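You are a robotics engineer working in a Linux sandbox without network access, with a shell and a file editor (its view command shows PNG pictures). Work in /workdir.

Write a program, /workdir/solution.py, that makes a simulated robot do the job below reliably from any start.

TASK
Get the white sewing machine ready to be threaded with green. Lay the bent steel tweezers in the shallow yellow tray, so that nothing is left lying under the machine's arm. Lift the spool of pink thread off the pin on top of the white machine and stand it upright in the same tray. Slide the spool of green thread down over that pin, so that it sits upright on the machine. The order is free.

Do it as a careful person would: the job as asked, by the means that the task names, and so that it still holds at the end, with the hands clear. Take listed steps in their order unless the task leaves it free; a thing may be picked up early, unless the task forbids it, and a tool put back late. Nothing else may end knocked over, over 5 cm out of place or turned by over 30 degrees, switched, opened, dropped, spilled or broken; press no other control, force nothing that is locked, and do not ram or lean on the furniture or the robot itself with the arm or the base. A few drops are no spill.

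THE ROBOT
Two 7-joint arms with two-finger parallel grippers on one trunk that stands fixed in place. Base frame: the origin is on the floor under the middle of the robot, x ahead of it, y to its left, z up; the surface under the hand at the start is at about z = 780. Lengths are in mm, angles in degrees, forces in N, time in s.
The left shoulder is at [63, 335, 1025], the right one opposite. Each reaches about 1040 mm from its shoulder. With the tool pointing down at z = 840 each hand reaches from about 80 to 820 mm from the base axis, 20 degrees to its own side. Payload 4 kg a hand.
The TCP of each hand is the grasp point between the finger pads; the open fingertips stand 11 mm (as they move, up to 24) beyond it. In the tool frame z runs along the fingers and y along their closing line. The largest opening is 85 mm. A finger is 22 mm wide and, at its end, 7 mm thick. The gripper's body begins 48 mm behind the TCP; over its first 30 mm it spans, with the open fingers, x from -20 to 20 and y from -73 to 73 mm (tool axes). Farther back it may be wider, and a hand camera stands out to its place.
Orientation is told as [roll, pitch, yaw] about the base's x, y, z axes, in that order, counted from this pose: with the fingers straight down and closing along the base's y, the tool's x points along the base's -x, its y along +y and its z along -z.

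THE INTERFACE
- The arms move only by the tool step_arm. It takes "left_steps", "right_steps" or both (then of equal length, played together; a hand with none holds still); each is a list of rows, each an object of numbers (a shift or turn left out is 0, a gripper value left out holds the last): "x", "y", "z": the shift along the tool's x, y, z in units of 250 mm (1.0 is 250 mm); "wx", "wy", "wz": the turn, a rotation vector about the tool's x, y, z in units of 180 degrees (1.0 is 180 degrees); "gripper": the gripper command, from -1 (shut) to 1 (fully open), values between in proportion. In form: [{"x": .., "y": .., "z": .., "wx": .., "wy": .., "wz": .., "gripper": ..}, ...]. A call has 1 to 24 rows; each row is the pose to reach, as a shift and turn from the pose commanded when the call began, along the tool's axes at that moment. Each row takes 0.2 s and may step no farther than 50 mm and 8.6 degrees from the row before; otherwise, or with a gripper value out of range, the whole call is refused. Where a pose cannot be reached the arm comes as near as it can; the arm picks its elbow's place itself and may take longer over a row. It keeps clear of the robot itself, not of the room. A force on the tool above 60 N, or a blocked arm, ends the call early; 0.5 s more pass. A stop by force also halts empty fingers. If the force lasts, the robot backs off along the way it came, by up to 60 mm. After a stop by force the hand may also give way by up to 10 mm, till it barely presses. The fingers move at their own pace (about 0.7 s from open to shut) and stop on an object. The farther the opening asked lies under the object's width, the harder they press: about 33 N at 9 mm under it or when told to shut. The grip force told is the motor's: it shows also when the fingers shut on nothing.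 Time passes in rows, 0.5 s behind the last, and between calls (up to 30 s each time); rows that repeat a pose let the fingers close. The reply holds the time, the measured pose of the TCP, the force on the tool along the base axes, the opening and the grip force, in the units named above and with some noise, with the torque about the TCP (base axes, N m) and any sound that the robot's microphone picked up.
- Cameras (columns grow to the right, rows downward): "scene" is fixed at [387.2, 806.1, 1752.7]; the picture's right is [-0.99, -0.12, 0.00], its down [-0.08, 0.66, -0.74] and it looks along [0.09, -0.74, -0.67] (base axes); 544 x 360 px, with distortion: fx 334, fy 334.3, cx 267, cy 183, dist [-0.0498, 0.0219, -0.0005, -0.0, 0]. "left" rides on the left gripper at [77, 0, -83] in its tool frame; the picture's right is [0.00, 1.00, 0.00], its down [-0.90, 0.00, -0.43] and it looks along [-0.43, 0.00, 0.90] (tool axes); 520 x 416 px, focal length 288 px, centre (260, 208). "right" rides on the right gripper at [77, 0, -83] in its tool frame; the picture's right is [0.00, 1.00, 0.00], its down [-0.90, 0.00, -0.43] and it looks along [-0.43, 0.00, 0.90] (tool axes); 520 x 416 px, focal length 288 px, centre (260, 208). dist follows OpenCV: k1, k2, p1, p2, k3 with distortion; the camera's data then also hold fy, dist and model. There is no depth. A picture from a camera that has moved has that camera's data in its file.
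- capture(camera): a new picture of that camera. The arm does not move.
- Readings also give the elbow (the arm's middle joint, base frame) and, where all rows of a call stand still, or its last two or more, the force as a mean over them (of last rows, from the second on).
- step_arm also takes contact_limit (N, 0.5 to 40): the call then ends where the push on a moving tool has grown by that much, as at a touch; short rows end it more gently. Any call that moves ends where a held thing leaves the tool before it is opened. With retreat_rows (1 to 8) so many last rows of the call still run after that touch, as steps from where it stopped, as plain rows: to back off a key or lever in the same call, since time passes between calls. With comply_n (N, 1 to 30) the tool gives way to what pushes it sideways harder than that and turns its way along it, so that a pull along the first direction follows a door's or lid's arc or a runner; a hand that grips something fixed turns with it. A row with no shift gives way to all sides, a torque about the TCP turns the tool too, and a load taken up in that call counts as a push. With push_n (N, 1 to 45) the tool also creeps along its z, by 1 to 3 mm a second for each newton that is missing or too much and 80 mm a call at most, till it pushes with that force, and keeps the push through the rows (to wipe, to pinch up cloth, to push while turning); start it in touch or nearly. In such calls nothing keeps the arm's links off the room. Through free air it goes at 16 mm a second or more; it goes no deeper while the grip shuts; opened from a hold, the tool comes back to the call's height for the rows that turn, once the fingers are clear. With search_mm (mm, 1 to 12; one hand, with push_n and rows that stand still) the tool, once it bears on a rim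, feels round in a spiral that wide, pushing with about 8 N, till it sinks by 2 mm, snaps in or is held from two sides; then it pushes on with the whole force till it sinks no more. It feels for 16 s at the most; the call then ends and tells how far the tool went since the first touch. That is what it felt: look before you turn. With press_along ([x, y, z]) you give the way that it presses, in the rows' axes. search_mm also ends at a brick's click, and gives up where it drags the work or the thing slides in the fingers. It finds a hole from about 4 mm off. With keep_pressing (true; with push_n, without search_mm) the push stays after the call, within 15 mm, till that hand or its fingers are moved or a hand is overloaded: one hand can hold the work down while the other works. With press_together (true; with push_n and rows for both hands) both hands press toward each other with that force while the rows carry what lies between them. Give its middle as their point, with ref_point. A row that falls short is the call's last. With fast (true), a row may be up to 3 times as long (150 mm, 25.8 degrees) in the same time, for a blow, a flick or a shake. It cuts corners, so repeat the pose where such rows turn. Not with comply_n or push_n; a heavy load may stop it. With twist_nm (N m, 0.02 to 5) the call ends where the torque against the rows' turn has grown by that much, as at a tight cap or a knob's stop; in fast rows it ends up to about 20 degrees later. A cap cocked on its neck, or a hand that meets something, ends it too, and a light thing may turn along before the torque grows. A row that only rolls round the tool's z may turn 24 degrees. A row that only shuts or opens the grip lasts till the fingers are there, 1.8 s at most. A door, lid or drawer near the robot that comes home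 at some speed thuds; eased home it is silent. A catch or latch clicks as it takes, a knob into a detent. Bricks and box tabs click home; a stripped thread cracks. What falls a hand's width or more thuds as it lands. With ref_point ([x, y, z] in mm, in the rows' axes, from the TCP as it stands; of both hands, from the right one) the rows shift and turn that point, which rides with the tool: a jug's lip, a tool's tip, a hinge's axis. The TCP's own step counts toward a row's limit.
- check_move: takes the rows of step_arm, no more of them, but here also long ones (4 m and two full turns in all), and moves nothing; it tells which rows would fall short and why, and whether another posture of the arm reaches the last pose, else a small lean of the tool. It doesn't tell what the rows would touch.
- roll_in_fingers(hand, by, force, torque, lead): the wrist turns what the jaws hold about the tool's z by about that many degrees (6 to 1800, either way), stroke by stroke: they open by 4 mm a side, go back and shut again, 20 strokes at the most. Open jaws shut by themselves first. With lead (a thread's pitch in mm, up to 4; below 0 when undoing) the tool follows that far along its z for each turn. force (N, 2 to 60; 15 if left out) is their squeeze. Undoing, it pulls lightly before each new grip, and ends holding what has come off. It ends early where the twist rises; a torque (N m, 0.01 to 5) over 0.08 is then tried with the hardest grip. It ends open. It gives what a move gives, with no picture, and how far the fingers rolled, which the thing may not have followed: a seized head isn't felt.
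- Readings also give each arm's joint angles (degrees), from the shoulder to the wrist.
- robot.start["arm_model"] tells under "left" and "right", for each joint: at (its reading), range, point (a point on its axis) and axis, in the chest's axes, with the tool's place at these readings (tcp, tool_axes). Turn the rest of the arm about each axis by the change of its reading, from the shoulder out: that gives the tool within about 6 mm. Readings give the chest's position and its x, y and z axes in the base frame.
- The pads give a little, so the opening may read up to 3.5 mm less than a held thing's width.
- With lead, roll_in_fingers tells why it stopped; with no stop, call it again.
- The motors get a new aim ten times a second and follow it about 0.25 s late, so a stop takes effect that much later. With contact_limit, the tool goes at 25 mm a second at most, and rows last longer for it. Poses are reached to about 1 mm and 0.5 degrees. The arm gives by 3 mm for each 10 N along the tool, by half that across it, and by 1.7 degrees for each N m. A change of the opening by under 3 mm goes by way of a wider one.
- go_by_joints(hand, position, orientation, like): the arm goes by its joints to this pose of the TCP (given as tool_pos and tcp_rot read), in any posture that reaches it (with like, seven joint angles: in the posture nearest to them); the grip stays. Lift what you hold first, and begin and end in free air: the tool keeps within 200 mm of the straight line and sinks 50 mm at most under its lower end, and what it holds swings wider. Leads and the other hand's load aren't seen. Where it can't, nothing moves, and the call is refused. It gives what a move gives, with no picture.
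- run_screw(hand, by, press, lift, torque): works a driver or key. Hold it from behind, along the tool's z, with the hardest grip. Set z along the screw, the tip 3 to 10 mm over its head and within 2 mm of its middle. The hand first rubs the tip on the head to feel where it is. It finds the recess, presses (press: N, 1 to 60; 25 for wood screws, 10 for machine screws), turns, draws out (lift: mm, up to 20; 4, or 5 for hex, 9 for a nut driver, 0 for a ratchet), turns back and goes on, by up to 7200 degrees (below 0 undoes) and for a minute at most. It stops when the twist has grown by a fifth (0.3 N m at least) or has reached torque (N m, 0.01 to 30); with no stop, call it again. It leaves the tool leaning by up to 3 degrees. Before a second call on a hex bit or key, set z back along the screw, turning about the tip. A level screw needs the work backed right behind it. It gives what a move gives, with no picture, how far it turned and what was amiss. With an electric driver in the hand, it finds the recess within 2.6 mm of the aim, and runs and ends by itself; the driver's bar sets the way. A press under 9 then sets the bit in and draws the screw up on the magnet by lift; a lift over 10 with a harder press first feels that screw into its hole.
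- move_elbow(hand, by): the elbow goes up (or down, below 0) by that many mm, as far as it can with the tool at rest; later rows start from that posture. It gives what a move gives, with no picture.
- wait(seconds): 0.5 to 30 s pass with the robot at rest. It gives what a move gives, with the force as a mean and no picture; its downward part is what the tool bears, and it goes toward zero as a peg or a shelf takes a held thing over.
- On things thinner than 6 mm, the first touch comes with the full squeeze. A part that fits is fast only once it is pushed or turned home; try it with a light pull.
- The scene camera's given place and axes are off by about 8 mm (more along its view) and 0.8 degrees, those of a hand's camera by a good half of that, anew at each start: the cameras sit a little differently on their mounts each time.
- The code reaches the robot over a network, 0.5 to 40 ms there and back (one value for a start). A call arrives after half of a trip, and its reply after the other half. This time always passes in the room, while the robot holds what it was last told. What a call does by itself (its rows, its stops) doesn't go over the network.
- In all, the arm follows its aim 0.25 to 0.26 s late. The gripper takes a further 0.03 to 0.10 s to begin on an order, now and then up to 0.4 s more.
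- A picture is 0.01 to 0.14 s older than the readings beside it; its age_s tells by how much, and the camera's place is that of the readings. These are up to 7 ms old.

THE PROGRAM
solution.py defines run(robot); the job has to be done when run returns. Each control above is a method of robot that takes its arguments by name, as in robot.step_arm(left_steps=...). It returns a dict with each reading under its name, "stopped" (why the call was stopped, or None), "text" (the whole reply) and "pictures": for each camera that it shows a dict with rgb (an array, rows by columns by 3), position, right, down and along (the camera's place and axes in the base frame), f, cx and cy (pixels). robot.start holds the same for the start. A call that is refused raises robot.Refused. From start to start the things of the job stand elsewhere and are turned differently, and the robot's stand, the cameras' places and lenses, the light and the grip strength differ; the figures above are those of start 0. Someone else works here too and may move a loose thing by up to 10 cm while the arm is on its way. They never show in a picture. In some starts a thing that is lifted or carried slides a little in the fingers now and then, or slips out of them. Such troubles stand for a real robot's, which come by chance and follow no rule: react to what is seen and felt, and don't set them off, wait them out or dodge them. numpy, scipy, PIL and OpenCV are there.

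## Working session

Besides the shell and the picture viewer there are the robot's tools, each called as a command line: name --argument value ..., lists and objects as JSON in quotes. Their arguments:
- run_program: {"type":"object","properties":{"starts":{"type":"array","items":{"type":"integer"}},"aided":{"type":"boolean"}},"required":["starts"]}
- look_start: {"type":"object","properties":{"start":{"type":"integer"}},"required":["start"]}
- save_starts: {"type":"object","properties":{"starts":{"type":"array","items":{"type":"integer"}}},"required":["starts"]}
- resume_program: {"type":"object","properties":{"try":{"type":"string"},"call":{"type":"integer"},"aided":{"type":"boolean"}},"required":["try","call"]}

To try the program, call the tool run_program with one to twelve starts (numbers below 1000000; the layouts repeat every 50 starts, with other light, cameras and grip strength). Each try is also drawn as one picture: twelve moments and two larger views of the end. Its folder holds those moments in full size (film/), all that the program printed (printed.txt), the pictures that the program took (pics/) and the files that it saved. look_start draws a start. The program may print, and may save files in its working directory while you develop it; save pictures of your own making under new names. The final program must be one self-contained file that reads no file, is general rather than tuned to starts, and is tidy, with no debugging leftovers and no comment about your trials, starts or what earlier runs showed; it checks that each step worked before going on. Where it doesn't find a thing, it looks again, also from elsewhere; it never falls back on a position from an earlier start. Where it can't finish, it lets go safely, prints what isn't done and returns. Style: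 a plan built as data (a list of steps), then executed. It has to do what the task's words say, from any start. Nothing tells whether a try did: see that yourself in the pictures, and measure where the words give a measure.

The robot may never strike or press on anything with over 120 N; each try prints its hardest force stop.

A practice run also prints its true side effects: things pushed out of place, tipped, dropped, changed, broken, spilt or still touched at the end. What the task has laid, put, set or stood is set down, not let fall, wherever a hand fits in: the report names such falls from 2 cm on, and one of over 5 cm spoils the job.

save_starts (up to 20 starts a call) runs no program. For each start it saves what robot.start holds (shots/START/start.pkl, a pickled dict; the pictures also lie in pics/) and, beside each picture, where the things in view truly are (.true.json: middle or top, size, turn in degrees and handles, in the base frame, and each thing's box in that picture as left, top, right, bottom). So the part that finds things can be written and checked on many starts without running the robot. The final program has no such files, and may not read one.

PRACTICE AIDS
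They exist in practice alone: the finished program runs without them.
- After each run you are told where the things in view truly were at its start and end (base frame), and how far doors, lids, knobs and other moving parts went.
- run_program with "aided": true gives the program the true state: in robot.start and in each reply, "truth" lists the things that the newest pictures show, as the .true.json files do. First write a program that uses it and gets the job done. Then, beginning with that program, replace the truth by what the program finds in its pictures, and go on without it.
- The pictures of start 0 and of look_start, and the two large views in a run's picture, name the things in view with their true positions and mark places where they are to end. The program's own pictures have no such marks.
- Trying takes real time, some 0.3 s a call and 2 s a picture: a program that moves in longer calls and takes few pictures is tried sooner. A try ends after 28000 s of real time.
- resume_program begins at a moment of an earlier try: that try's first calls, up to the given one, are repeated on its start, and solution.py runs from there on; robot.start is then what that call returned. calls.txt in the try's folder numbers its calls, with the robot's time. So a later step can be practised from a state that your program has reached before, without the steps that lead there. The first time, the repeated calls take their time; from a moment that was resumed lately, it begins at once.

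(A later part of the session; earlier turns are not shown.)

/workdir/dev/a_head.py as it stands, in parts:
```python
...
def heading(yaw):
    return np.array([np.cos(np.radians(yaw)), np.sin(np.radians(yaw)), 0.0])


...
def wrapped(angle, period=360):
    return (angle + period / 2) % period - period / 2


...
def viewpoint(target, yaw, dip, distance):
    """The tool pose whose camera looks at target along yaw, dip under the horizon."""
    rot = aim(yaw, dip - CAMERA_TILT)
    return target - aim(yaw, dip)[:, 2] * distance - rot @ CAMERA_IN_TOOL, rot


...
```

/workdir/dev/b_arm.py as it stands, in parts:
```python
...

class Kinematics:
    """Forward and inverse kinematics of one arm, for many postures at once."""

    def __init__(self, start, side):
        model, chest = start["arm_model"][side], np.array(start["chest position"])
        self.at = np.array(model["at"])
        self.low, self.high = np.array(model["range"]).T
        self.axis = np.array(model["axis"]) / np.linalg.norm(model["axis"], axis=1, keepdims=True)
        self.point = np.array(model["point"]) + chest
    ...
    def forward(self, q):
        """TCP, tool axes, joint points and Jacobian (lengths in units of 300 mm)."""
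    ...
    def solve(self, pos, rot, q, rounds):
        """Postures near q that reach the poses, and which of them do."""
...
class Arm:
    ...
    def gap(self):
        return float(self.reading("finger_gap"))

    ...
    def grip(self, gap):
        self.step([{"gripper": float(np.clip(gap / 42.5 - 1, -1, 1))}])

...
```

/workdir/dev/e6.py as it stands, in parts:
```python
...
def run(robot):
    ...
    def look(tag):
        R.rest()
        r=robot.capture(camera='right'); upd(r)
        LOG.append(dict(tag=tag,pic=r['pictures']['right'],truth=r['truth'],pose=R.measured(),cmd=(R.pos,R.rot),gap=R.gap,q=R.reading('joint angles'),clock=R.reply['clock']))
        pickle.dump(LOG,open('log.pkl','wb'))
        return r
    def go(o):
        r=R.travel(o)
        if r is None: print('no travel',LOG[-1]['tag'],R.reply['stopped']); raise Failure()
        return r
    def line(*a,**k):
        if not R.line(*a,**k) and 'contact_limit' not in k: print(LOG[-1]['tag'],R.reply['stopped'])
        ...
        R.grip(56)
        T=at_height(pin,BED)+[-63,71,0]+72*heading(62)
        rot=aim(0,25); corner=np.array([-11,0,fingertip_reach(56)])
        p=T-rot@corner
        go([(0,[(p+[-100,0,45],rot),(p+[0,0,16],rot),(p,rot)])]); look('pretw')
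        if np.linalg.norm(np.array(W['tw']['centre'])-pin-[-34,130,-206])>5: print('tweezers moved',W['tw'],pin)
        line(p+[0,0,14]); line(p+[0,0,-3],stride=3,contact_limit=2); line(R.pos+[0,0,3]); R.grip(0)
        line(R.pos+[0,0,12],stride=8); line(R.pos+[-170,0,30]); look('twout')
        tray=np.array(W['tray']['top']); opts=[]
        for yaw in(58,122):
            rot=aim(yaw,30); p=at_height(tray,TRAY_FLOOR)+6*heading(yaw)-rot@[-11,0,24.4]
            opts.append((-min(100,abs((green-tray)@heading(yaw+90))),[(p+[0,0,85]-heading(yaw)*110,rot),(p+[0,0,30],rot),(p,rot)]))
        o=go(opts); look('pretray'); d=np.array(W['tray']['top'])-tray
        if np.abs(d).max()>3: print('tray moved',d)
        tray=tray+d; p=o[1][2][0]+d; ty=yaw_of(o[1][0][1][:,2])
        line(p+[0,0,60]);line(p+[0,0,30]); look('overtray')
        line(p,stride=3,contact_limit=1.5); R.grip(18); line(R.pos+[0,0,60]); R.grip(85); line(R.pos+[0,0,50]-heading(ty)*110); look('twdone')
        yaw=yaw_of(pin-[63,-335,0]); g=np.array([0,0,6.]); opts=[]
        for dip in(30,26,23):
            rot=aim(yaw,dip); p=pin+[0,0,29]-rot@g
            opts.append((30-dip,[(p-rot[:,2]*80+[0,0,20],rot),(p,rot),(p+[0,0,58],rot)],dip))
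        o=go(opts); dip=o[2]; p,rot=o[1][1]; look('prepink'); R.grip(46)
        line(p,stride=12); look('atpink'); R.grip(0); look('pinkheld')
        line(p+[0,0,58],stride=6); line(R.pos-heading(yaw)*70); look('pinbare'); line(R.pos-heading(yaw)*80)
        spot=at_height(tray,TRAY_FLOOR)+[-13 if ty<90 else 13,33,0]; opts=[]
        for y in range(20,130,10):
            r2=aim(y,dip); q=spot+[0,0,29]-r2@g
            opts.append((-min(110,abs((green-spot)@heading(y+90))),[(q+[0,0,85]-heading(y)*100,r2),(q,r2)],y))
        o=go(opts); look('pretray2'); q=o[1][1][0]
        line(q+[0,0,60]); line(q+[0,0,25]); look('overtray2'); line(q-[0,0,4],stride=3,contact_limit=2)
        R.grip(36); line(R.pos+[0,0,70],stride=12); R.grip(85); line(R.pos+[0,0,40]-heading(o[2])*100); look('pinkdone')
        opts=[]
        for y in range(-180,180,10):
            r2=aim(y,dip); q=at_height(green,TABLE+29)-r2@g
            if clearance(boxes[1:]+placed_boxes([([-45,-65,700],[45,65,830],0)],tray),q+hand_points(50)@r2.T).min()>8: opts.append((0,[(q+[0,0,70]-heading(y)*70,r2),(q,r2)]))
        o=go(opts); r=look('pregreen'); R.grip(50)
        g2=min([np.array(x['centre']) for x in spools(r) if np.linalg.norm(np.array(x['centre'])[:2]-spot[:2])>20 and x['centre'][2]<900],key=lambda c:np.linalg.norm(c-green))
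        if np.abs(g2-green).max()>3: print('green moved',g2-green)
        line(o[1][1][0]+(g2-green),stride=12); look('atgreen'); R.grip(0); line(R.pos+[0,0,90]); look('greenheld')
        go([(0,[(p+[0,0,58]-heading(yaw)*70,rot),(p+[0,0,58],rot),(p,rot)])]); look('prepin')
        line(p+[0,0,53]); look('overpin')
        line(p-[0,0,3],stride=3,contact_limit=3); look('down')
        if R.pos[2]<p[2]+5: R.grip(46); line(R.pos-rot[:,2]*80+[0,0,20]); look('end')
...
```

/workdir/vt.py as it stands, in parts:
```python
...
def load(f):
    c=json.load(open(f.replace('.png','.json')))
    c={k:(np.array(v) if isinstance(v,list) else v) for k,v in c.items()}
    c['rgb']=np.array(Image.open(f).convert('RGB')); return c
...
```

run_program --starts '[3]' --aided true

```text
start 3: the program ran to its end; ended at 48 s after 25 calls; force stops 0; side effects: tweezers is still touched; tweezers leg is still touched; picture: runs/010_start3/film.png
truly, at the start (base frame, mm): bent tweezers middle [718.0, -76.0, 865.0], turned 62.0 degrees; empty parts tray top [420.0, 180.0, 782.0], turned -90.0 degrees; thread spool middle [752.0, -205.0, 1093.0], turned 96.0 degrees; thread spool middle [457.0, -79.0, 801.0], turned 158.0 degrees; front machine spool pin top [752.0, -205.0, 1071.0], turned -90.0 degrees; front machine stitch dial middle [646.0, -208.0, 1010.0], turned to 0.0 degrees (shut 0.0, open 180.0); front machine bobbin winder middle [706.0, -178.0, 1076.0], slid to 0.0 (shut 0.0, open 10.0); front machine tension dial middle [708.0, -62.0, 1073.0], turned to 80.0 degrees (shut 0.0, open 200.0); front machine stitch length dial middle [646.0, -208.0, 944.0], turned to 40.0 degrees (shut 0.0, open 120.0)
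truly, at the end (base frame, mm): bent tweezers middle [544.0, -73.0, 910.0], turned 2.0 degrees; empty parts tray top [420.0, 180.0, 782.0], turned -90.0 degrees; thread spool middle [752.0, -205.0, 1093.0], turned 96.0 degrees; thread spool middle [457.0, -79.0, 801.0], turned 158.0 degrees; front machine spool pin top [752.0, -205.0, 1071.0], turned -90.0 degrees; tweezers leg middle [531.0, -72.0, 910.0], turned to 3.1 degrees (shut 0.0, open 3.0); front machine stitch length dial middle [646.0, -208.0, 944.0], turned to 40.0 degrees (shut 0.0, open 120.0); front machine reverse lever middle [645.0, -208.0, 890.0], slid to -0.0 (shut 0.0, open 13.0); sewing machine middle [707.0, -102.0, 949.0], turned -90.0 degrees; front machine bobbin cover middle [696.0, -2.0, 861.0], slid to 0.0 (shut 0.0, open 32.0); bobbin middle [697.0, 0.0, 853.0], turned -90.0 degrees; needle thread middle [693.0, 23.0, 867.0]; front machine stitch dial middle [646.0, -208.0, 1010.0], turned to 0.0 degrees (shut 0.0, open 180.0); bobbin thread middle [691.0, 26.0, 858.0]; front machine needle clamp screw middle [730.0, -14.0, 910.0], turned to 0.0 degrees (shut 0.0, open 180.0); front machine needle bar middle [730.0, 0.0, 930.0], slid to 0.0 (shut 0.0, open 32.0)
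truly, parts that move: front machine stitch dial turns from 0 (shut) to 180 (open) degrees: 0 at the start, 0 to 0 on the way, 0 at the end; front machine bobbin winder slides from 0 (shut) to 10 (open) mm: 0 at the start, 0 to 0 on the way, 0 at the end; front machine tension dial turns from 0 (shut) to 200 (open) degrees: 80 at the start, 80 to 80 on the way, 80 at the end; front machine stitch length dial turns from 0 (shut) to 120 (open) degrees: 40 at the start, 40 to 40 on the way, 40 at the end; front machine reverse lever slides from 0 (shut) to 13 (open) mm: -0 at the start, -0 to -0 on the way, -0 at the end; front machine handwheel turns from 0 (shut) to 360 (open) degrees: -0 at the start, -0 to -0 on the way, -0 at the end; tweezers leg turns from 0 (shut) to 3 (open) degrees: -0 at the start, -0 to 3.1 on the way, 3.1 at the end; sewing pedal turns from 0 (shut) to 10 (open) degrees: -0 at the start, -0 to -0 on the way, -0 at the end
no travel twout None
```

```bash
cd /workdir; cat > mock.py <<'E'
"""kinematics-only stand-in for the robot, for planner tests"""
import pickle,json,numpy as np,warnings
from scipy.spatial.transform import Rotation as Rot
R0=np.diag([-1.,1,-1])
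class Mock:
    class Refused(Exception): pass
    def __init__(s,n,Kin):
        s.start=pickle.load(open(f'shots/{n}/start.pkl','rb'))
        s.start['truth']=json.load(open(f'shots/{n}/pics/000_scene.true.json'))['things']
        s.K={a:Kin(s.start,a) for a in('left','right')}; s.q={a:s.K[a].at.copy() for a in s.K}
        s.gap={a:85. for a in s.K}; s.f={a:0. for a in s.K}; s.t=0; s.bad=[]; s.trav=0
    def rep(s):
        r=dict(stopped=None,clock=s.t,text='')
        for a in s.K:
            p,R,_,_=s.K[a].forward(s.q[a])
            with warnings.catch_warnings():
                warnings.simplefilter('ignore'); e=Rot.from_matrix(R[0]@R0).as_euler('xyz',degrees=True)
            r.update({a+'_tool_pos':p[0].tolist(),a+'_tcp_rot':e.tolist(),a+'_joint angles':s.q[a].tolist(),a+'_finger_gap':s.gap[a],a+'_gripper_force':s.f[a],a+'_ft_force':[0,0,0]})
        return r
    def wait(s,seconds): return s.rep()
    def capture(s,camera): return dict(truth=s.start['truth'],pictures={camera:None})
    def go_by_joints(s,hand,position,orientation,like):
        R=Rot.from_euler('xyz',orientation,degrees=True).as_matrix()@R0
        q,ok=s.K[hand].solve(np.array(position),R,np.array([like]),10); s.t+=1+np.abs(q[0]-s.q[hand]).max()/20; s.q[hand]=q[0]; return s.rep()
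    def step_arm(s,left_steps=None,right_steps=None,**k):
        a='left' if left_steps else 'right'; p,R,_,_=s.K[a].forward(s.q[a]); p=p[0];R=R[0]
        for r in left_steps or right_steps:
            if 'gripper' in r: s.gap[a]=(r['gripper']+1)*42.5; s.f[a]=40.*(r['gripper']==-1)
            P=p+R@[r.get(c,0)*250 for c in 'xyz']; Q=R@Rot.from_rotvec([r.get(c,0)*np.pi for c in('wx','wy','wz')]).as_matrix()
            q,ok=s.K[a].solve(P,Q,s.q[a][None],8); s.q[a]=q[0]; s.t+=.2
            if not ok[0]: s.bad.append(np.round(P))
        s.t+=.5
        return s.rep()
E
python3 - <<'E'
s=open('dev/e6.py').read()
s=s.replace("    try:\n","""    def lookat(t,yaw,tag,dist=280):
        go([(abs(wrapped(y-yaw))*.15+abs(d-58)*.5,[viewpoint(t-heading(y)*25,y,d,dist)]) for y in range(-180,180,15) for d in(50,58,70,82)]); return look(tag)
    try:
""",1)
s=s.replace("""        tray=np.array(W['tray']['top']); opts=[]""","""        tray=np.array(W['tray']['top']); lookat(tray,60,'pretray',300); d=np.array(W['tray']['top'])-tray; tray=tray+d; opts=[]
        if np.abs(d).max()>3: print('tray moved early',d)""")
s=s.replace("[(p+[0,0,85]-heading(yaw)*110,rot),(p+[0,0,30],rot),(p,rot)]","[(p+[0,0,70],rot),(p+[0,0,30],rot),(p,rot)]").replace("o=go(opts); look('pretray');","o=go(opts); look('abovetray');")
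s=s.replace("R.grip(85); line(R.pos+[0,0,50]-heading(ty)*110); look('twdone')","R.grip(85); lookat(tray,90,'twdone')")
s=s.replace("[(q+[0,0,85]-heading(y)*100,r2),(q,r2)]","[(q+[0,0,70],r2),(q,r2)]").replace("        o=go(opts); look('pretray2');","        lookat(tray,60,'pretray2',300); o=go(opts);")
s=s.replace("R.grip(85); line(R.pos+[0,0,40]-heading(o[2])*100); look('pinkdone')","R.grip(85); lookat(tray,70,'pinkdone'); lookat(green,60,'seegreen',250)")
s=s.replace("[(q+[0,0,70]-heading(y)*70,r2),(q,r2)]","[(q+[0,0,70]-heading(y)*30,r2),(q,r2)]")
open('dev/e6.py','w').write(s)
E
cat dev/a_head.py dev/b_arm.py dev/e6.py > solution.py
cat > tm.py <<'E'
import sys,time,os
from mock import Mock
g={}; exec(open('solution.py').read().replace("pickle.dump(LOG,open('log.pkl','wb'))","pass"),g)
for n in map(int,sys.argv[1:]):
    m=Mock(n,g['Kinematics']); t=time.time(); g['run'](m); print(n,'sim',round(m.t),'cpu',round(time.time()-t,1),m.bad[:2])
E
OMP_NUM_THREADS=1 python3 tm.py 0 3 4 6 7 8 9 10 11 13 22 26 29
```

```text
0 sim 121 cpu 12.1 []
3 sim 124 cpu 11.1 []
4 sim 117 cpu 11.1 []
6 sim 126 cpu 10.3 []
7 sim 128 cpu 8.8 []
8 sim 127 cpu 9.7 []
9 sim 123 cpu 10.0 []
10 sim 131 cpu 9.4 []
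11 sim 112 cpu 9.2 []
13 sim 108 cpu 9.2 []
22 sim 120 cpu 9.1 []
no travel v1 None
26 sim 29 cpu 0.9 []Traceback (most recent call last):
  File "/workdir/tm.py", line 5, in <module>
    m=Mock(n,g['Kinematics']); t=time.time(); g['run'](m); print(n,'sim',round(m.t),'cpu',round(time.time()-t,1),m.bad[:2])
                                              ~~~~~~~~^^^
  File "<string>", line 379, in run
KeyError: 'top'
```

```bash
cd /workdir && ls && ls dev runs && cat dev/a_head.py
```

```text
dev
mock.py
mont.py
pics
runs
shots
solution.py
start0
t1.py
t2.py
tab.py
tm.py
vt.py
z.py
dev:
a_head.py
b_arm.py
e1.py
e2.py
e3.py
e4.py
e5.py
e6.py
go0.py
kin.py
lib0.py

runs:
003_start6
004_start1
005_start1
006_start1
007_start1
008_start1
009_start0
009_start13
009_start3
009_start4
009_start8
009_start9
010_start3
"""Get the white sewing machine ready to be threaded with green.

The right arm does the work and finds everything with its own camera; the left arm stands aside.
Lengths are in mm, angles in degrees, places in the base frame unless a name says otherwise.
"""
import itertools
import warnings

import cv2
import numpy as np
from scipy.optimize import least_squares
from scipy.spatial.transform import Rotation as Rot

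UP = np.array([0.0, 0.0, 1.0])
TOOL_AT_ZERO = np.diag([-1.0, 1.0, -1.0])
CAMERA_IN_TOOL = np.array([77.0, 0.0, -83.0])
CAMERA_TILT = 25.6

# Sizes of the things and the heights of what they rest on.
TABLE, BED, PIN_FOOT, PIN_LENGTH = 780.0, 859.0, 1071.0, 47.0
SPOOL_HEIGHT, SPOOL_RADIUS = 43.0, 14.0
TWEEZERS_LENGTH = 128.0
TRAY_FLOOR, TRAY_RIM = 782.0, 798.0
TRAY_OUTER, TRAY_INNER = np.array([65.0, 45.0]), np.array([61.0, 41.0])

# The machine as rounded boxes (low corner, high corner, rounding); origin under the pin, x to its back.
MACHINE = [
    ([-120, -64, 700], [30, 272, BED], 12),     # bed
    ([-96, -62, 800], [30, 58, 1069], 16),      # pillar
    ([-63, 0, 985], [20, 272, 1063], 8),        # arm
    ([-56, 138, 935], [20, 272, 1063], 8),      # head
    ([-32, 186, 850], [8, 216, 950], 2),        # needle and presser foot
    ([-118, -32, 880], [-80, 26, 1040], 10),    # dials and reverse lever
    ([-75, -85, 960], [5, -50, 1040], 10),      # handwheel
    ([-54, -2, 1060], [-38, 36, 1088], 3),      # bobbin winder
    ([-62, 125, 1055], [10, 215, 1082], 5),     # tension dial and thread guides
]
# What stands round it: the second machine, the wall, the pedal, the iron and the small wares.
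SURROUNDINGS = [
    ([90, -70, 700], [330, 340, 1125], 10),
    ([200, -2000, 0], [900, 2000, 2500], 0),
    ([-240, -275, 700], [-100, -175, 815], 5),
    ([-330, -2000, 700], [330, -380, 930], 10),
    ([-60, 300, 700], [330, 2000, 870], 10),
]
# The table top and the robot's own uprights, in the base frame.
FIXTURES = [
    ([-2000, -2000, 0], [2000, 2000, TABLE], 0),
    ([-300, -110, 0], [-20, 110, 2000], 50),
    ([0, -395, 0], [125, -270, 950], 55),
]


class Failure(Exception):
    """A step that could not be done."""


# ---------------------------------------------------------------- geometry

def heading(yaw):
    return np.array([np.cos(np.radians(yaw)), np.sin(np.radians(yaw)), 0.0])


def yaw_of(direction):
    return float(np.degrees(np.arctan2(direction[1], direction[0])))


def about_z(yaw):
    return np.column_stack([heading(yaw), heading(yaw + 90), UP])


def at_height(point, z):
    return np.array([point[0], point[1], z], float)


def wrapped(angle, period=360):
    return (angle + period / 2) % period - period / 2


def aim(yaw, dip):
    """Tool axes for fingers that point along yaw, dip under the horizon, close level and have the camera on top."""
    cos, sin = np.cos(np.radians(dip)), np.sin(np.radians(dip))
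    x, z = heading(yaw) * sin + UP * cos, heading(yaw) * cos - UP * sin
    return np.column_stack([x, np.cross(z, x), z])


def viewpoint(target, yaw, dip, distance):
    """The tool pose whose camera looks at target along yaw, dip under the horizon."""
    rot = aim(yaw, dip - CAMERA_TILT)
    return target - aim(yaw, dip)[:, 2] * distance - rot @ CAMERA_IN_TOOL, rot


def fingertip_reach(gap):
    """How far the fingertips stand beyond the TCP; they swing forward as they shut."""
    return np.sqrt(57.5 ** 2 - (gap / 2 - 5.5) ** 2) - 33


def hand_points(gap):
    """Points on the outside of the hand, in the tool frame."""
    def block(*spans, n=3):
        return list(itertools.product(*[np.linspace(a, b, n) for a, b in spans]))

    tip, points = fingertip_reach(gap), []
    for side in (1, -1):
        points += [(x, side * y, z) for x in (-11, 11) for y in (gap / 2, gap / 2 + 7)
                   for z in np.linspace(tip, tip - 37, 7)]
        points += [(x, side * ((gap / 2 + 32) * (1 - t) + 68 * t), (tip - 51) * (1 - t) - 78 * t)
                   for x in (-13.5, 13.5) for t in np.linspace(0, 1, 6)]
        points += block((-13.5, 13.5), (side * 30, side * 62), (-80, -90), n=2)
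        points += block((-20, 20), (side * 13, side * (gap / 2 + 14)), (tip - 44, -80))
    points += block((-35, -63), (-17, 17), (-77, -120))
    points += block((40, 85), (-45, 45), (-135, -165))
    points += [(x, y, z) for y in (-14, 14) for x, z in ((63, -90), (89, -78), (101, -104), (75, -116))]
    points += [(45 * np.cos(a), 45 * np.sin(a), z) for z in (-100, -140, -180) for a in np.arange(12) * np.pi / 6]
    return np.array(points, float)


def placed_boxes(boxes, origin=(0, 0), yaw=0):
    return [(at_height(origin, 0), about_z(yaw), np.add(low, r), np.subtract(high, r), r) for low, high, r in boxes]


def clearance(boxes, points):
    """Distance from each point to the nearest box, below zero inside one."""
    nearest = np.full(points.shape[:-1], np.inf)
    for origin, axes, low, high, rounding in boxes:
        local = (points - origin) @ axes
        out = np.maximum(low - local, local - high)
        distance = np.linalg.norm(np.maximum(out, 0), axis=-1) + np.minimum(out.max(-1), 0) - rounding
        nearest = np.minimum(nearest, distance)
    return nearest
```

```bash
cd /workdir && cat dev/b_arm.py
```

```text
# ---------------------------------------------------------------- the arm

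class Kinematics:
    """Forward and inverse kinematics of one arm, for many postures at once."""

    def __init__(self, start, side):
        model, chest = start["arm_model"][side], np.array(start["chest position"])
        self.at = np.array(model["at"])
        self.low, self.high = np.array(model["range"]).T
        self.axis = np.array(model["axis"]) / np.linalg.norm(model["axis"], axis=1, keepdims=True)
        self.point = np.array(model["point"]) + chest
        self.tcp = np.array(model["tcp"]) + chest
        self.tool = Rot.from_matrix(np.array(model["tool_axes"]).T).as_matrix()

    def forward(self, q):
        """TCP, tool axes, joint points and Jacobian (lengths in units of 300 mm)."""
        q = np.atleast_2d(q)
        rot, shift = np.tile(np.eye(3), (len(q), 1, 1)), np.zeros((len(q), 3))
        points, axes = [], []
        for j in range(7):
            points.append(rot @ self.point[j] + shift)
            axes.append(rot @ self.axis[j])
            angle, cross = np.radians(q[:, j] - self.at[j])[:, None, None], np.cross(np.eye(3), self.axis[j])
            rot = rot @ (np.eye(3) + np.sin(angle) * cross + (1 - np.cos(angle)) * (cross @ cross))
            shift = points[-1] - rot @ self.point[j]
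        tcp, points, axes = rot @ self.tcp + shift, np.stack(points, 1), np.stack(axes, 1)
        return tcp, rot @ self.tool, points, np.concatenate([np.cross(axes, tcp[:, None] - points) / 300, axes], 2)

    def solve(self, pos, rot, q, rounds):
        """Postures near q that reach the poses, and which of them do."""
        for _ in range(rounds):
            tcp, tool, _, jac = self.forward(q)
            error = np.hstack([(pos - tcp) / 300, Rot.from_matrix(rot @ tool.transpose(0, 2, 1)).as_rotvec()])
            normal = jac.transpose(0, 2, 1) @ jac + 2e-3 * np.eye(6)
            step = (jac @ np.linalg.solve(normal, error[..., None]))[..., 0]
            step /= np.maximum(1, np.abs(step).max(1, keepdims=True) / 0.4)
            q = np.clip(q + np.degrees(step), self.low + 1, self.high - 1)
        return q, np.linalg.norm(error, axis=1) < 0.005

    def link_points(self, q):
        """Points along the middle of the upper arm, the forearm and the wrist."""
        tcp, tool, points, _ = self.forward(q)
        chain = [points[:, 1], points[:, 3], points[:, 5], tcp - 190 * tool[:, :, 2]]
        return np.stack([a + (b - a) * t for a, b in zip(chain, chain[1:]) for t in np.linspace(0.2, 1, 5)], 1)

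    def strain(self, q):
        """A cost that grows near the joints' limits and near singular postures."""
        margin = np.minimum(q - self.low, self.high - q)
        weakest = np.linalg.svd(self.forward(q)[3], compute_uv=False)[:, -1]
        return (np.maximum(0, 1 - margin / 20) ** 2).sum(1) * 60 + np.maximum(0, 1 - weakest / 0.2) ** 2 * 30


class Arm:
    """One arm: planned moves by its joints, straight moves of the tool, and the fingers."""
    LINK_RADIUS = 52

    def __init__(self, robot, side, obstacles):
        self.robot, self.side, self.obstacles = robot, side, obstacles
        self.kinematics = Kinematics(robot.start, side)
        self.random = np.random.default_rng(0)
        self.reply = robot.start
        self.pos, self.rot = self.measured()    # the pose that is commanded

    def reading(self, name):
        return np.array(self.reply[f"{self.side}_{name}"], float)

    def measured(self):
        return self.reading("tool_pos"), Rot.from_euler("xyz", self.reading("tcp_rot"), degrees=True).as_matrix() @ TOOL_AT_ZERO

    @property
    def gap(self):
        return float(self.reading("finger_gap"))

    def step(self, rows, **options):
        self.reply = self.robot.step_arm(**{f"{self.side}_steps": rows}, **options)
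        if self.reply["stopped"]:
            self.pos, self.rot = self.measured()
        return not self.reply["stopped"]

    def line(self, pos, rot=None, stride=25, **options):
        """Move the tool straight to a pose; False if it was stopped on the way."""
        rot = self.rot if rot is None else rot
        while True:
            shift = self.rot.T @ (pos - self.pos)
            turn = Rot.from_matrix(self.rot.T @ rot).as_rotvec(degrees=True)
            count = int(max(np.linalg.norm(shift) / stride, np.linalg.norm(turn) / 5)) + 1
            shares = np.arange(1, min(count, 24) + 1) / count
            rows = [dict(zip(("x", "y", "z", "wx", "wy", "wz"), (np.r_[shift / 250, turn / 180] * s).tolist()))
                    for s in shares]
            if not self.step(rows, **options):
                return False
            self.pos = self.pos + self.rot @ shift * shares[-1]
            self.rot = self.rot @ Rot.from_rotvec(turn * shares[-1], degrees=True).as_matrix()
            if count <= 24:
                return True

    def rest(self):
        self.reply = self.robot.wait(seconds=0.5)

    def trim(self):
        """Take out what is left between the commanded and the measured pose."""
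        wanted = self.pos, self.rot
        self.rest()
        self.pos, self.rot = self.measured()
        self.line(*wanted)

    def grip(self, gap):
        self.step([{"gripper": float(np.clip(gap / 42.5 - 1, -1, 1))}])

    def link_clearance(self, q):
        points = self.kinematics.link_points(q)
        tcp, tool, joints, _ = self.kinematics.forward(q)
        hand = tcp[:, None] - tool[:, None, :, 2] * np.array([0, 60, 120])[:, None]
        upper = np.concatenate([joints[:, 1:2], points[:, :4]], 1)
        own = np.linalg.norm(hand[:, :, None] - upper[:, None], axis=-1).min((1, 2)) - 160
        return np.minimum(own, clearance(self.obstacles(), points[:, 1:]).min(1) - self.LINK_RADIUS)

    def postures(self, options):
        """For options (cost, poses) the postures from which the poses can be passed in turn, cheapest first."""
        kin, now = self.kinematics, self.reading("joint angles")
        each = int(np.clip(1500 // len(options), 8, 60))
        owner = np.repeat(np.arange(len(options)), each)
        easy = np.array([0, 45, 0, 95, 0, 0, 0])
        q = easy + self.random.normal(size=(len(owner), 7)) * [45, 20, 35, 25, 50, 40, 60]
        q[::each] = now
        cost, first = np.array([option[0] for option in options], float)[owner], None
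        strain = np.zeros(len(owner))
        for k in range(len(options[0][1])):
            pos, rot = (np.array([option[1][k][i] for option in options])[owner] for i in (0, 1))
            before = q
            q, good = kin.solve(pos, rot, q, 20 if k else 45)
            first = first if k else q
            room = self.link_clearance(q)
            good &= (room > 15) & (np.minimum(q - kin.low, kin.high - q).min(1) > 4)
            if k:
                good &= np.abs(q - before).max(1) < 50
            strain = np.maximum(strain, kin.strain(q) + np.maximum(0, 70 - room) * 0.5)
            owner, q, first, cost, strain = (a[good] for a in (owner, q, first, cost, strain))
            if not len(owner):
                return []
        cost += strain + np.abs(first - now).max(1) * 0.1 + np.abs(first - easy) @ [0.03, 0.1, 0.08, 0, 0.06, 0, 0.06]
        return [(owner[i], first[i]) for i in np.argsort(cost)]

    def room(self, q):
        """The least room round the arm, the hand and what it may hold, in each posture."""
        tcp, tool, _, _ = self.kinematics.forward(q)
        load = [(x, y, z) for x in (-30, 30) for y in (-15, 15) for z in (-20, 60)] if self.loaded else []
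        points = tcp[:, None] + np.vstack([hand_points(self.gap)[::2], *load]) @ tool.transpose(0, 2, 1)
        return np.minimum(self.link_clearance(q), clearance(self.obstacles(), points).min(1))

    @property
    def loaded(self):
        return self.reading("gripper_force") > 3

    def is_free(self, *postures):
        """Whether the way keeps 35 mm of room; near its two ends it may be as tight as they are."""
        legs = [np.linspace(a, b, int(np.abs(b - a).max() / 2) + 2) for a, b in zip(postures, postures[1:])]
        room = self.room(np.vstack(legs))
        steps = np.arange(len(room))
        needed = np.minimum(35, np.minimum(room[0] - 2 + steps, room[-1] - 2 + steps[::-1]))
        return bool((room >= needed).all())

    def route(self, goal):
        """Postures that lead to the goal with room to spare, or None."""
        now = self.reading("joint angles")
        if self.is_free(now, goal):
            return [goal]
        share = self.random.uniform(0, 1, (600, 1))
        vias = now + (goal - now) * share + self.random.normal(size=(600, 7)) * self.random.uniform(4, 30, (600, 1))
        vias = np.clip(vias, self.kinematics.low + 5, self.kinematics.high - 5)
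        vias = vias[self.room(vias) > 60]
        length = np.linalg.norm(vias - now, axis=1) + np.linalg.norm(vias - goal, axis=1)
        return next(([via, goal] for via in vias[np.argsort(length)[:120:2]] if self.is_free(now, via, goal)), None)

    def swing(self, goal, pose=None):
        """Go straight in joint space, in pieces short enough for the robot to take them as they are."""
        now = self.reading("joint angles")
        tcp = self.kinematics.forward(np.linspace(now, goal, 21))[0]
        bulge = np.linalg.norm(tcp - np.linspace(tcp[0], tcp[-1], 21), axis=1).max()
        if bulge > 110 or tcp[:, 2].min() < min(tcp[0, 2], tcp[-1, 2]) - 30:
            return self.swing((now + goal) / 2) and self.swing(goal, pose)
        pos, rot = pose or [a[0] for a in self.kinematics.forward(goal)[:2]]
        with warnings.catch_warnings():
            warnings.simplefilter("ignore")
            angles = Rot.from_matrix(rot @ TOOL_AT_ZERO).as_euler("xyz", degrees=True)
        try:
            self.reply = self.robot.go_by_joints(hand=self.side, position=pos.tolist(), orientation=angles.tolist(),
                                                 like=goal.tolist())
        except self.robot.Refused:
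            return False
        self.pos, self.rot = self.measured() if self.reply["stopped"] else (pos, rot)
        return not self.reply["stopped"]

    def travel(self, options):
        """Go to the first pose of the best option (cost, poses, ...) that can be carried out, and return that option."""
        for index, goal in self.postures(options)[:40:4] if options else []:
            route = self.route(goal)
            if route and all(self.swing(via) for via in route[:-1]) and self.swing(goal, options[index][1][0]):
                return options[index]
        return None
```

```bash
cd /workdir && cat dev/e6.py && cat vt.py
```

```text
import pickle
def truth(r,name):
    return [o for o in r['truth'] if o['name']==name]
def run(robot):
    np.set_printoptions(precision=1,suppress=True,linewidth=170)
    s=robot.start; LOG=[]; W={}
    def upd(r):
        for o in r['truth']:
            n=o['name']
            if n=='bent tweezers': W['tw']=o
            if n=='empty parts tray': W['tray']=o
            if n=='front machine spool pin': W['pin']=o
    upd(s); pin=np.array(W['pin']['top'])
    def spools(r): return [o for o in truth(r,'thread spool') if o['centre'][0]<pin[0]+100 and o['centre'][1]<pin[1]+560]
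    green=np.array([o['centre'] for o in spools(s) if o['centre'][2]<900][0])
    boxes=placed_boxes(FIXTURES)+placed_boxes(MACHINE+SURROUNDINGS,pin)
    L=Arm(robot,'left',lambda:boxes[:2]); R=Arm(robot,'right',lambda:boxes)
    def look(tag):
        R.rest()
        r=robot.capture(camera='right'); upd(r)
        LOG.append(dict(tag=tag,pic=r['pictures']['right'],truth=r['truth'],pose=R.measured(),cmd=(R.pos,R.rot),gap=R.gap,q=R.reading('joint angles'),clock=R.reply['clock']))
        pickle.dump(LOG,open('log.pkl','wb'))
        return r
    def go(o):
        r=R.travel(o)
        if r is None: print('no travel',LOG[-1]['tag'],R.reply['stopped']); raise Failure()
        return r
    def line(*a,**k):
        if not R.line(*a,**k) and 'contact_limit' not in k: print(LOG[-1]['tag'],R.reply['stopped'])
    def lookat(t,yaw,tag,dist=280):
        go([(abs(wrapped(y-yaw))*.15+abs(d-58)*.5,[viewpoint(t-heading(y)*25,y,d,dist)]) for y in range(-180,180,15) for d in(50,58,70,82)]); return look(tag)
    try:
        L.travel([(0,[(np.array([300,620,1250.]),aim(-10,60))])])
        go([(0,[(np.array([385,-150,1300.]),aim(0,22))])]); look('v0')
        go([(abs(y-70)*.3,[viewpoint(at_height(pin,TABLE)+[-320,90,0],y,66,520)]) for y in range(20,100,10)]); look('table')
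        go([(abs(y-15),[viewpoint(pin+[-40,90,-90],y,50,340)]) for y in range(-10,40,5)]); look('v1')
        R.grip(56)
        T=at_height(pin,BED)+[-63,71,0]+72*heading(62)
        rot=aim(0,25); corner=np.array([-11,0,fingertip_reach(56)])
        p=T-rot@corner
        go([(0,[(p+[-100,0,45],rot),(p+[0,0,16],rot),(p,rot)])]); look('pretw')
        if np.linalg.norm(np.array(W['tw']['centre'])-pin-[-34,130,-206])>5: print('tweezers moved',W['tw'],pin)
        line(p+[0,0,14]); line(p+[0,0,-3],stride=3,contact_limit=2); line(R.pos+[0,0,3]); R.grip(0)
        line(R.pos+[0,0,12],stride=8); line(R.pos+[-170,0,30]); look('twout')
        tray=np.array(W['tray']['top']); lookat(tray,60,'pretray',300); d=np.array(W['tray']['top'])-tray; tray=tray+d; opts=[]
        if np.abs(d).max()>3: print('tray moved early',d)
        for yaw in(58,122):
            rot=aim(yaw,30); p=at_height(tray,TRAY_FLOOR)+6*heading(yaw)-rot@[-11,0,24.4]
            opts.append((-min(100,abs((green-tray)@heading(yaw+90))),[(p+[0,0,70],rot),(p+[0,0,30],rot),(p,rot)]))
        o=go(opts); look('abovetray'); d=np.array(W['tray']['top'])-tray
        if np.abs(d).max()>3: print('tray moved',d)
        tray=tray+d; p=o[1][2][0]+d; ty=yaw_of(o[1][0][1][:,2])
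        line(p+[0,0,60]);line(p+[0,0,30]); look('overtray')
        line(p,stride=3,contact_limit=1.5); R.grip(18); line(R.pos+[0,0,60]); R.grip(85); lookat(tray,90,'twdone')
        yaw=yaw_of(pin-[63,-335,0]); g=np.array([0,0,6.]); opts=[]
        for dip in(30,26,23):
            rot=aim(yaw,dip); p=pin+[0,0,29]-rot@g
            opts.append((30-dip,[(p-rot[:,2]*80+[0,0,20],rot),(p,rot),(p+[0,0,58],rot)],dip))
        o=go(opts); dip=o[2]; p,rot=o[1][1]; look('prepink'); R.grip(46)
        line(p,stride=12); look('atpink'); R.grip(0); look('pinkheld')
        line(p+[0,0,58],stride=6); line(R.pos-heading(yaw)*70); look('pinbare'); line(R.pos-heading(yaw)*80)
        spot=at_height(tray,TRAY_FLOOR)+[-13 if ty<90 else 13,33,0]; opts=[]
        for y in range(20,130,10):
            r2=aim(y,dip); q=spot+[0,0,29]-r2@g
            opts.append((-min(110,abs((green-spot)@heading(y+90))),[(q+[0,0,70],r2),(q,r2)],y))
        lookat(tray,60,'pretray2',300); o=go(opts); q=o[1][1][0]
        line(q+[0,0,60]); line(q+[0,0,25]); look('overtray2'); line(q-[0,0,4],stride=3,contact_limit=2)
        R.grip(36); line(R.pos+[0,0,70],stride=12); R.grip(85); lookat(tray,70,'pinkdone'); lookat(green,60,'seegreen',250)
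        opts=[]
        for y in range(-180,180,10):
            r2=aim(y,dip); q=at_height(green,TABLE+29)-r2@g
            if clearance(boxes[1:]+placed_boxes([([-45,-65,700],[45,65,830],0)],tray),q+hand_points(50)@r2.T).min()>8: opts.append((0,[(q+[0,0,70]-heading(y)*30,r2),(q,r2)]))
        o=go(opts); r=look('pregreen'); R.grip(50)
        g2=min([np.array(x['centre']) for x in spools(r) if np.linalg.norm(np.array(x['centre'])[:2]-spot[:2])>20 and x['centre'][2]<900],key=lambda c:np.linalg.norm(c-green))
        if np.abs(g2-green).max()>3: print('green moved',g2-green)
        line(o[1][1][0]+(g2-green),stride=12); look('atgreen'); R.grip(0); line(R.pos+[0,0,90]); look('greenheld')
        go([(0,[(p+[0,0,58]-heading(yaw)*70,rot),(p+[0,0,58],rot),(p,rot)])]); look('prepin')
        line(p+[0,0,53]); look('overpin')
        line(p-[0,0,3],stride=3,contact_limit=3); look('down')
        if R.pos[2]<p[2]+5: R.grip(46); line(R.pos-rot[:,2]*80+[0,0,20]); look('end')
        else: print('not seated')
    except Failure: pass
import json,numpy as np,cv2
from PIL import Image
def load(f):
    c=json.load(open(f.replace('.png','.json')))
    c={k:(np.array(v) if isinstance(v,list) else v) for k,v in c.items()}
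    c['rgb']=np.array(Image.open(f).convert('RGB')); return c
def proj(c,P):
    d=np.atleast_2d(P)-c['position']; z=d@c['along']
    return np.stack([c['cx']+c['f']*(d@c['right'])/z,c['cy']+c['f']*(d@c['down'])/z],-1)
def ray(c,u,v):
    d=c['along']+c['right']*(u-c['cx'])/c['f']+c['down']*(v-c['cy'])/c['f']; return d/np.linalg.norm(d)
def onplane(c,u,v,axis,val):
    d=ray(c,u,v); return c['position']+d*(val-c['position'][axis])/d[axis]
def tri(obs):
    A=np.zeros((3,3));b=np.zeros(3)
    for c,u,v in obs:
        d=ray(c,u,v);M=np.eye(3)-np.outer(d,d);A+=M;b+=M@c['position']
    P=np.linalg.solve(A,b); return P,[np.round(proj(c,P)[0]-[u,v],1).tolist() for c,u,v in obs]
def crop(c,x,y,w,h,s,pts=(),grid=20):
    im=cv2.resize(c['rgb'][y:y+h,x:x+w],None,fx=s,fy=s,interpolation=cv2.INTER_CUBIC).copy()
    if grid:
      for u in range(-(-x//grid)*grid,x+w,grid):
        X=int((u-x+.5)*s); cv2.line(im,(X,0),(X,8),(255,0,255),1); cv2.putText(im,str(u),(X-10,20),0,.4,(255,0,255))
      for v in range(-(-y//grid)*grid,y+h,grid):
        Y=int((v-y+.5)*s); cv2.line(im,(0,Y),(8,Y),(255,0,255),1); cv2.putText(im,str(v),(10,Y+4),0,.4,(255,0,255))
    for P in pts:
        u,v=proj(c,P)[0]; cv2.drawMarker(im,(int((u-x+.5)*s),int((v-y+.5)*s)),(0,255,0),cv2.MARKER_CROSS,8)
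    return im
def save(im,f='pics/z.png'): Image.fromarray(im).save(f)
```

```bash
cd /workdir && cat dev/a_head.py dev/b_arm.py dev/e6.py > solution.py && cat mock.py tm.py mont.py
```

```text
"""kinematics-only stand-in for the robot, for planner tests"""
import pickle,json,numpy as np,warnings
from scipy.spatial.transform import Rotation as Rot
R0=np.diag([-1.,1,-1])
class Mock:
    class Refused(Exception): pass
    def __init__(s,n,Kin):
        s.start=pickle.load(open(f'shots/{n}/start.pkl','rb'))
        s.start['truth']=json.load(open(f'shots/{n}/pics/000_scene.true.json'))['things']
        s.K={a:Kin(s.start,a) for a in('left','right')}; s.q={a:s.K[a].at.copy() for a in s.K}
        s.gap={a:85. for a in s.K}; s.f={a:0. for a in s.K}; s.t=0; s.bad=[]; s.trav=0
    def rep(s):
        r=dict(stopped=None,clock=s.t,text='')
        for a in s.K:
            p,R,_,_=s.K[a].forward(s.q[a])
            with warnings.catch_warnings():
                warnings.simplefilter('ignore'); e=Rot.from_matrix(R[0]@R0).as_euler('xyz',degrees=True)
            r.update({a+'_tool_pos':p[0].tolist(),a+'_tcp_rot':e.tolist(),a+'_joint angles':s.q[a].tolist(),a+'_finger_gap':s.gap[a],a+'_gripper_force':s.f[a],a+'_ft_force':[0,0,0]})
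        return r
    def wait(s,seconds): return s.rep()
    def capture(s,camera): return dict(truth=s.start['truth'],pictures={camera:None})
    def go_by_joints(s,hand,position,orientation,like):
        R=Rot.from_euler('xyz',orientation,degrees=True).as_matrix()@R0
        q,ok=s.K[hand].solve(np.array(position),R,np.array([like]),10); s.t+=1+np.abs(q[0]-s.q[hand]).max()/20; s.q[hand]=q[0]; return s.rep()
    def step_arm(s,left_steps=None,right_steps=None,**k):
        a='left' if left_steps else 'right'; p,R,_,_=s.K[a].forward(s.q[a]); p=p[0];R=R[0]
        for r in left_steps or right_steps:
            if 'gripper' in r: s.gap[a]=(r['gripper']+1)*42.5; s.f[a]=40.*(r['gripper']==-1)
            P=p+R@[r.get(c,0)*250 for c in 'xyz']; Q=R@Rot.from_rotvec([r.get(c,0)*np.pi for c in('wx','wy','wz')]).as_matrix()
            q,ok=s.K[a].solve(P,Q,s.q[a][None],8); s.q[a]=q[0]; s.t+=.2
            if not ok[0]: s.bad.append(np.round(P))
        s.t+=.5
        return s.rep()
import sys,time,os
from mock import Mock
g={}; exec(open('solution.py').read().replace("pickle.dump(LOG,open('log.pkl','wb'))","pass"),g)
for n in map(int,sys.argv[1:]):
    m=Mock(n,g['Kinematics']); t=time.time(); g['run'](m); print(n,'sim',round(m.t),'cpu',round(time.time()-t,1),m.bad[:2])
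import sys,glob,numpy as np
from PIL import Image, ImageDraw
def mont(files,out,cols=3,scale=1):
    ims=[]
    for f in files:
        im=Image.open(f).convert('RGB').resize((int(520*scale),int(416*scale)),Image.BICUBIC); ImageDraw.Draw(im).text((3,3),'/'.join(f.split('/')[-3::2]),fill=(255,0,255)); ims.append(np.array(im))
    while len(ims)%cols: ims.append(ims[0]*0)
    Image.fromarray(np.vstack([np.hstack(ims[r:r+cols]) for r in range(0,len(ims),cols)])).save(out)
if __name__=='__main__':
    mont(sys.argv[3:],'pics/m.png',int(sys.argv[1]),float(sys.argv[2]))
```

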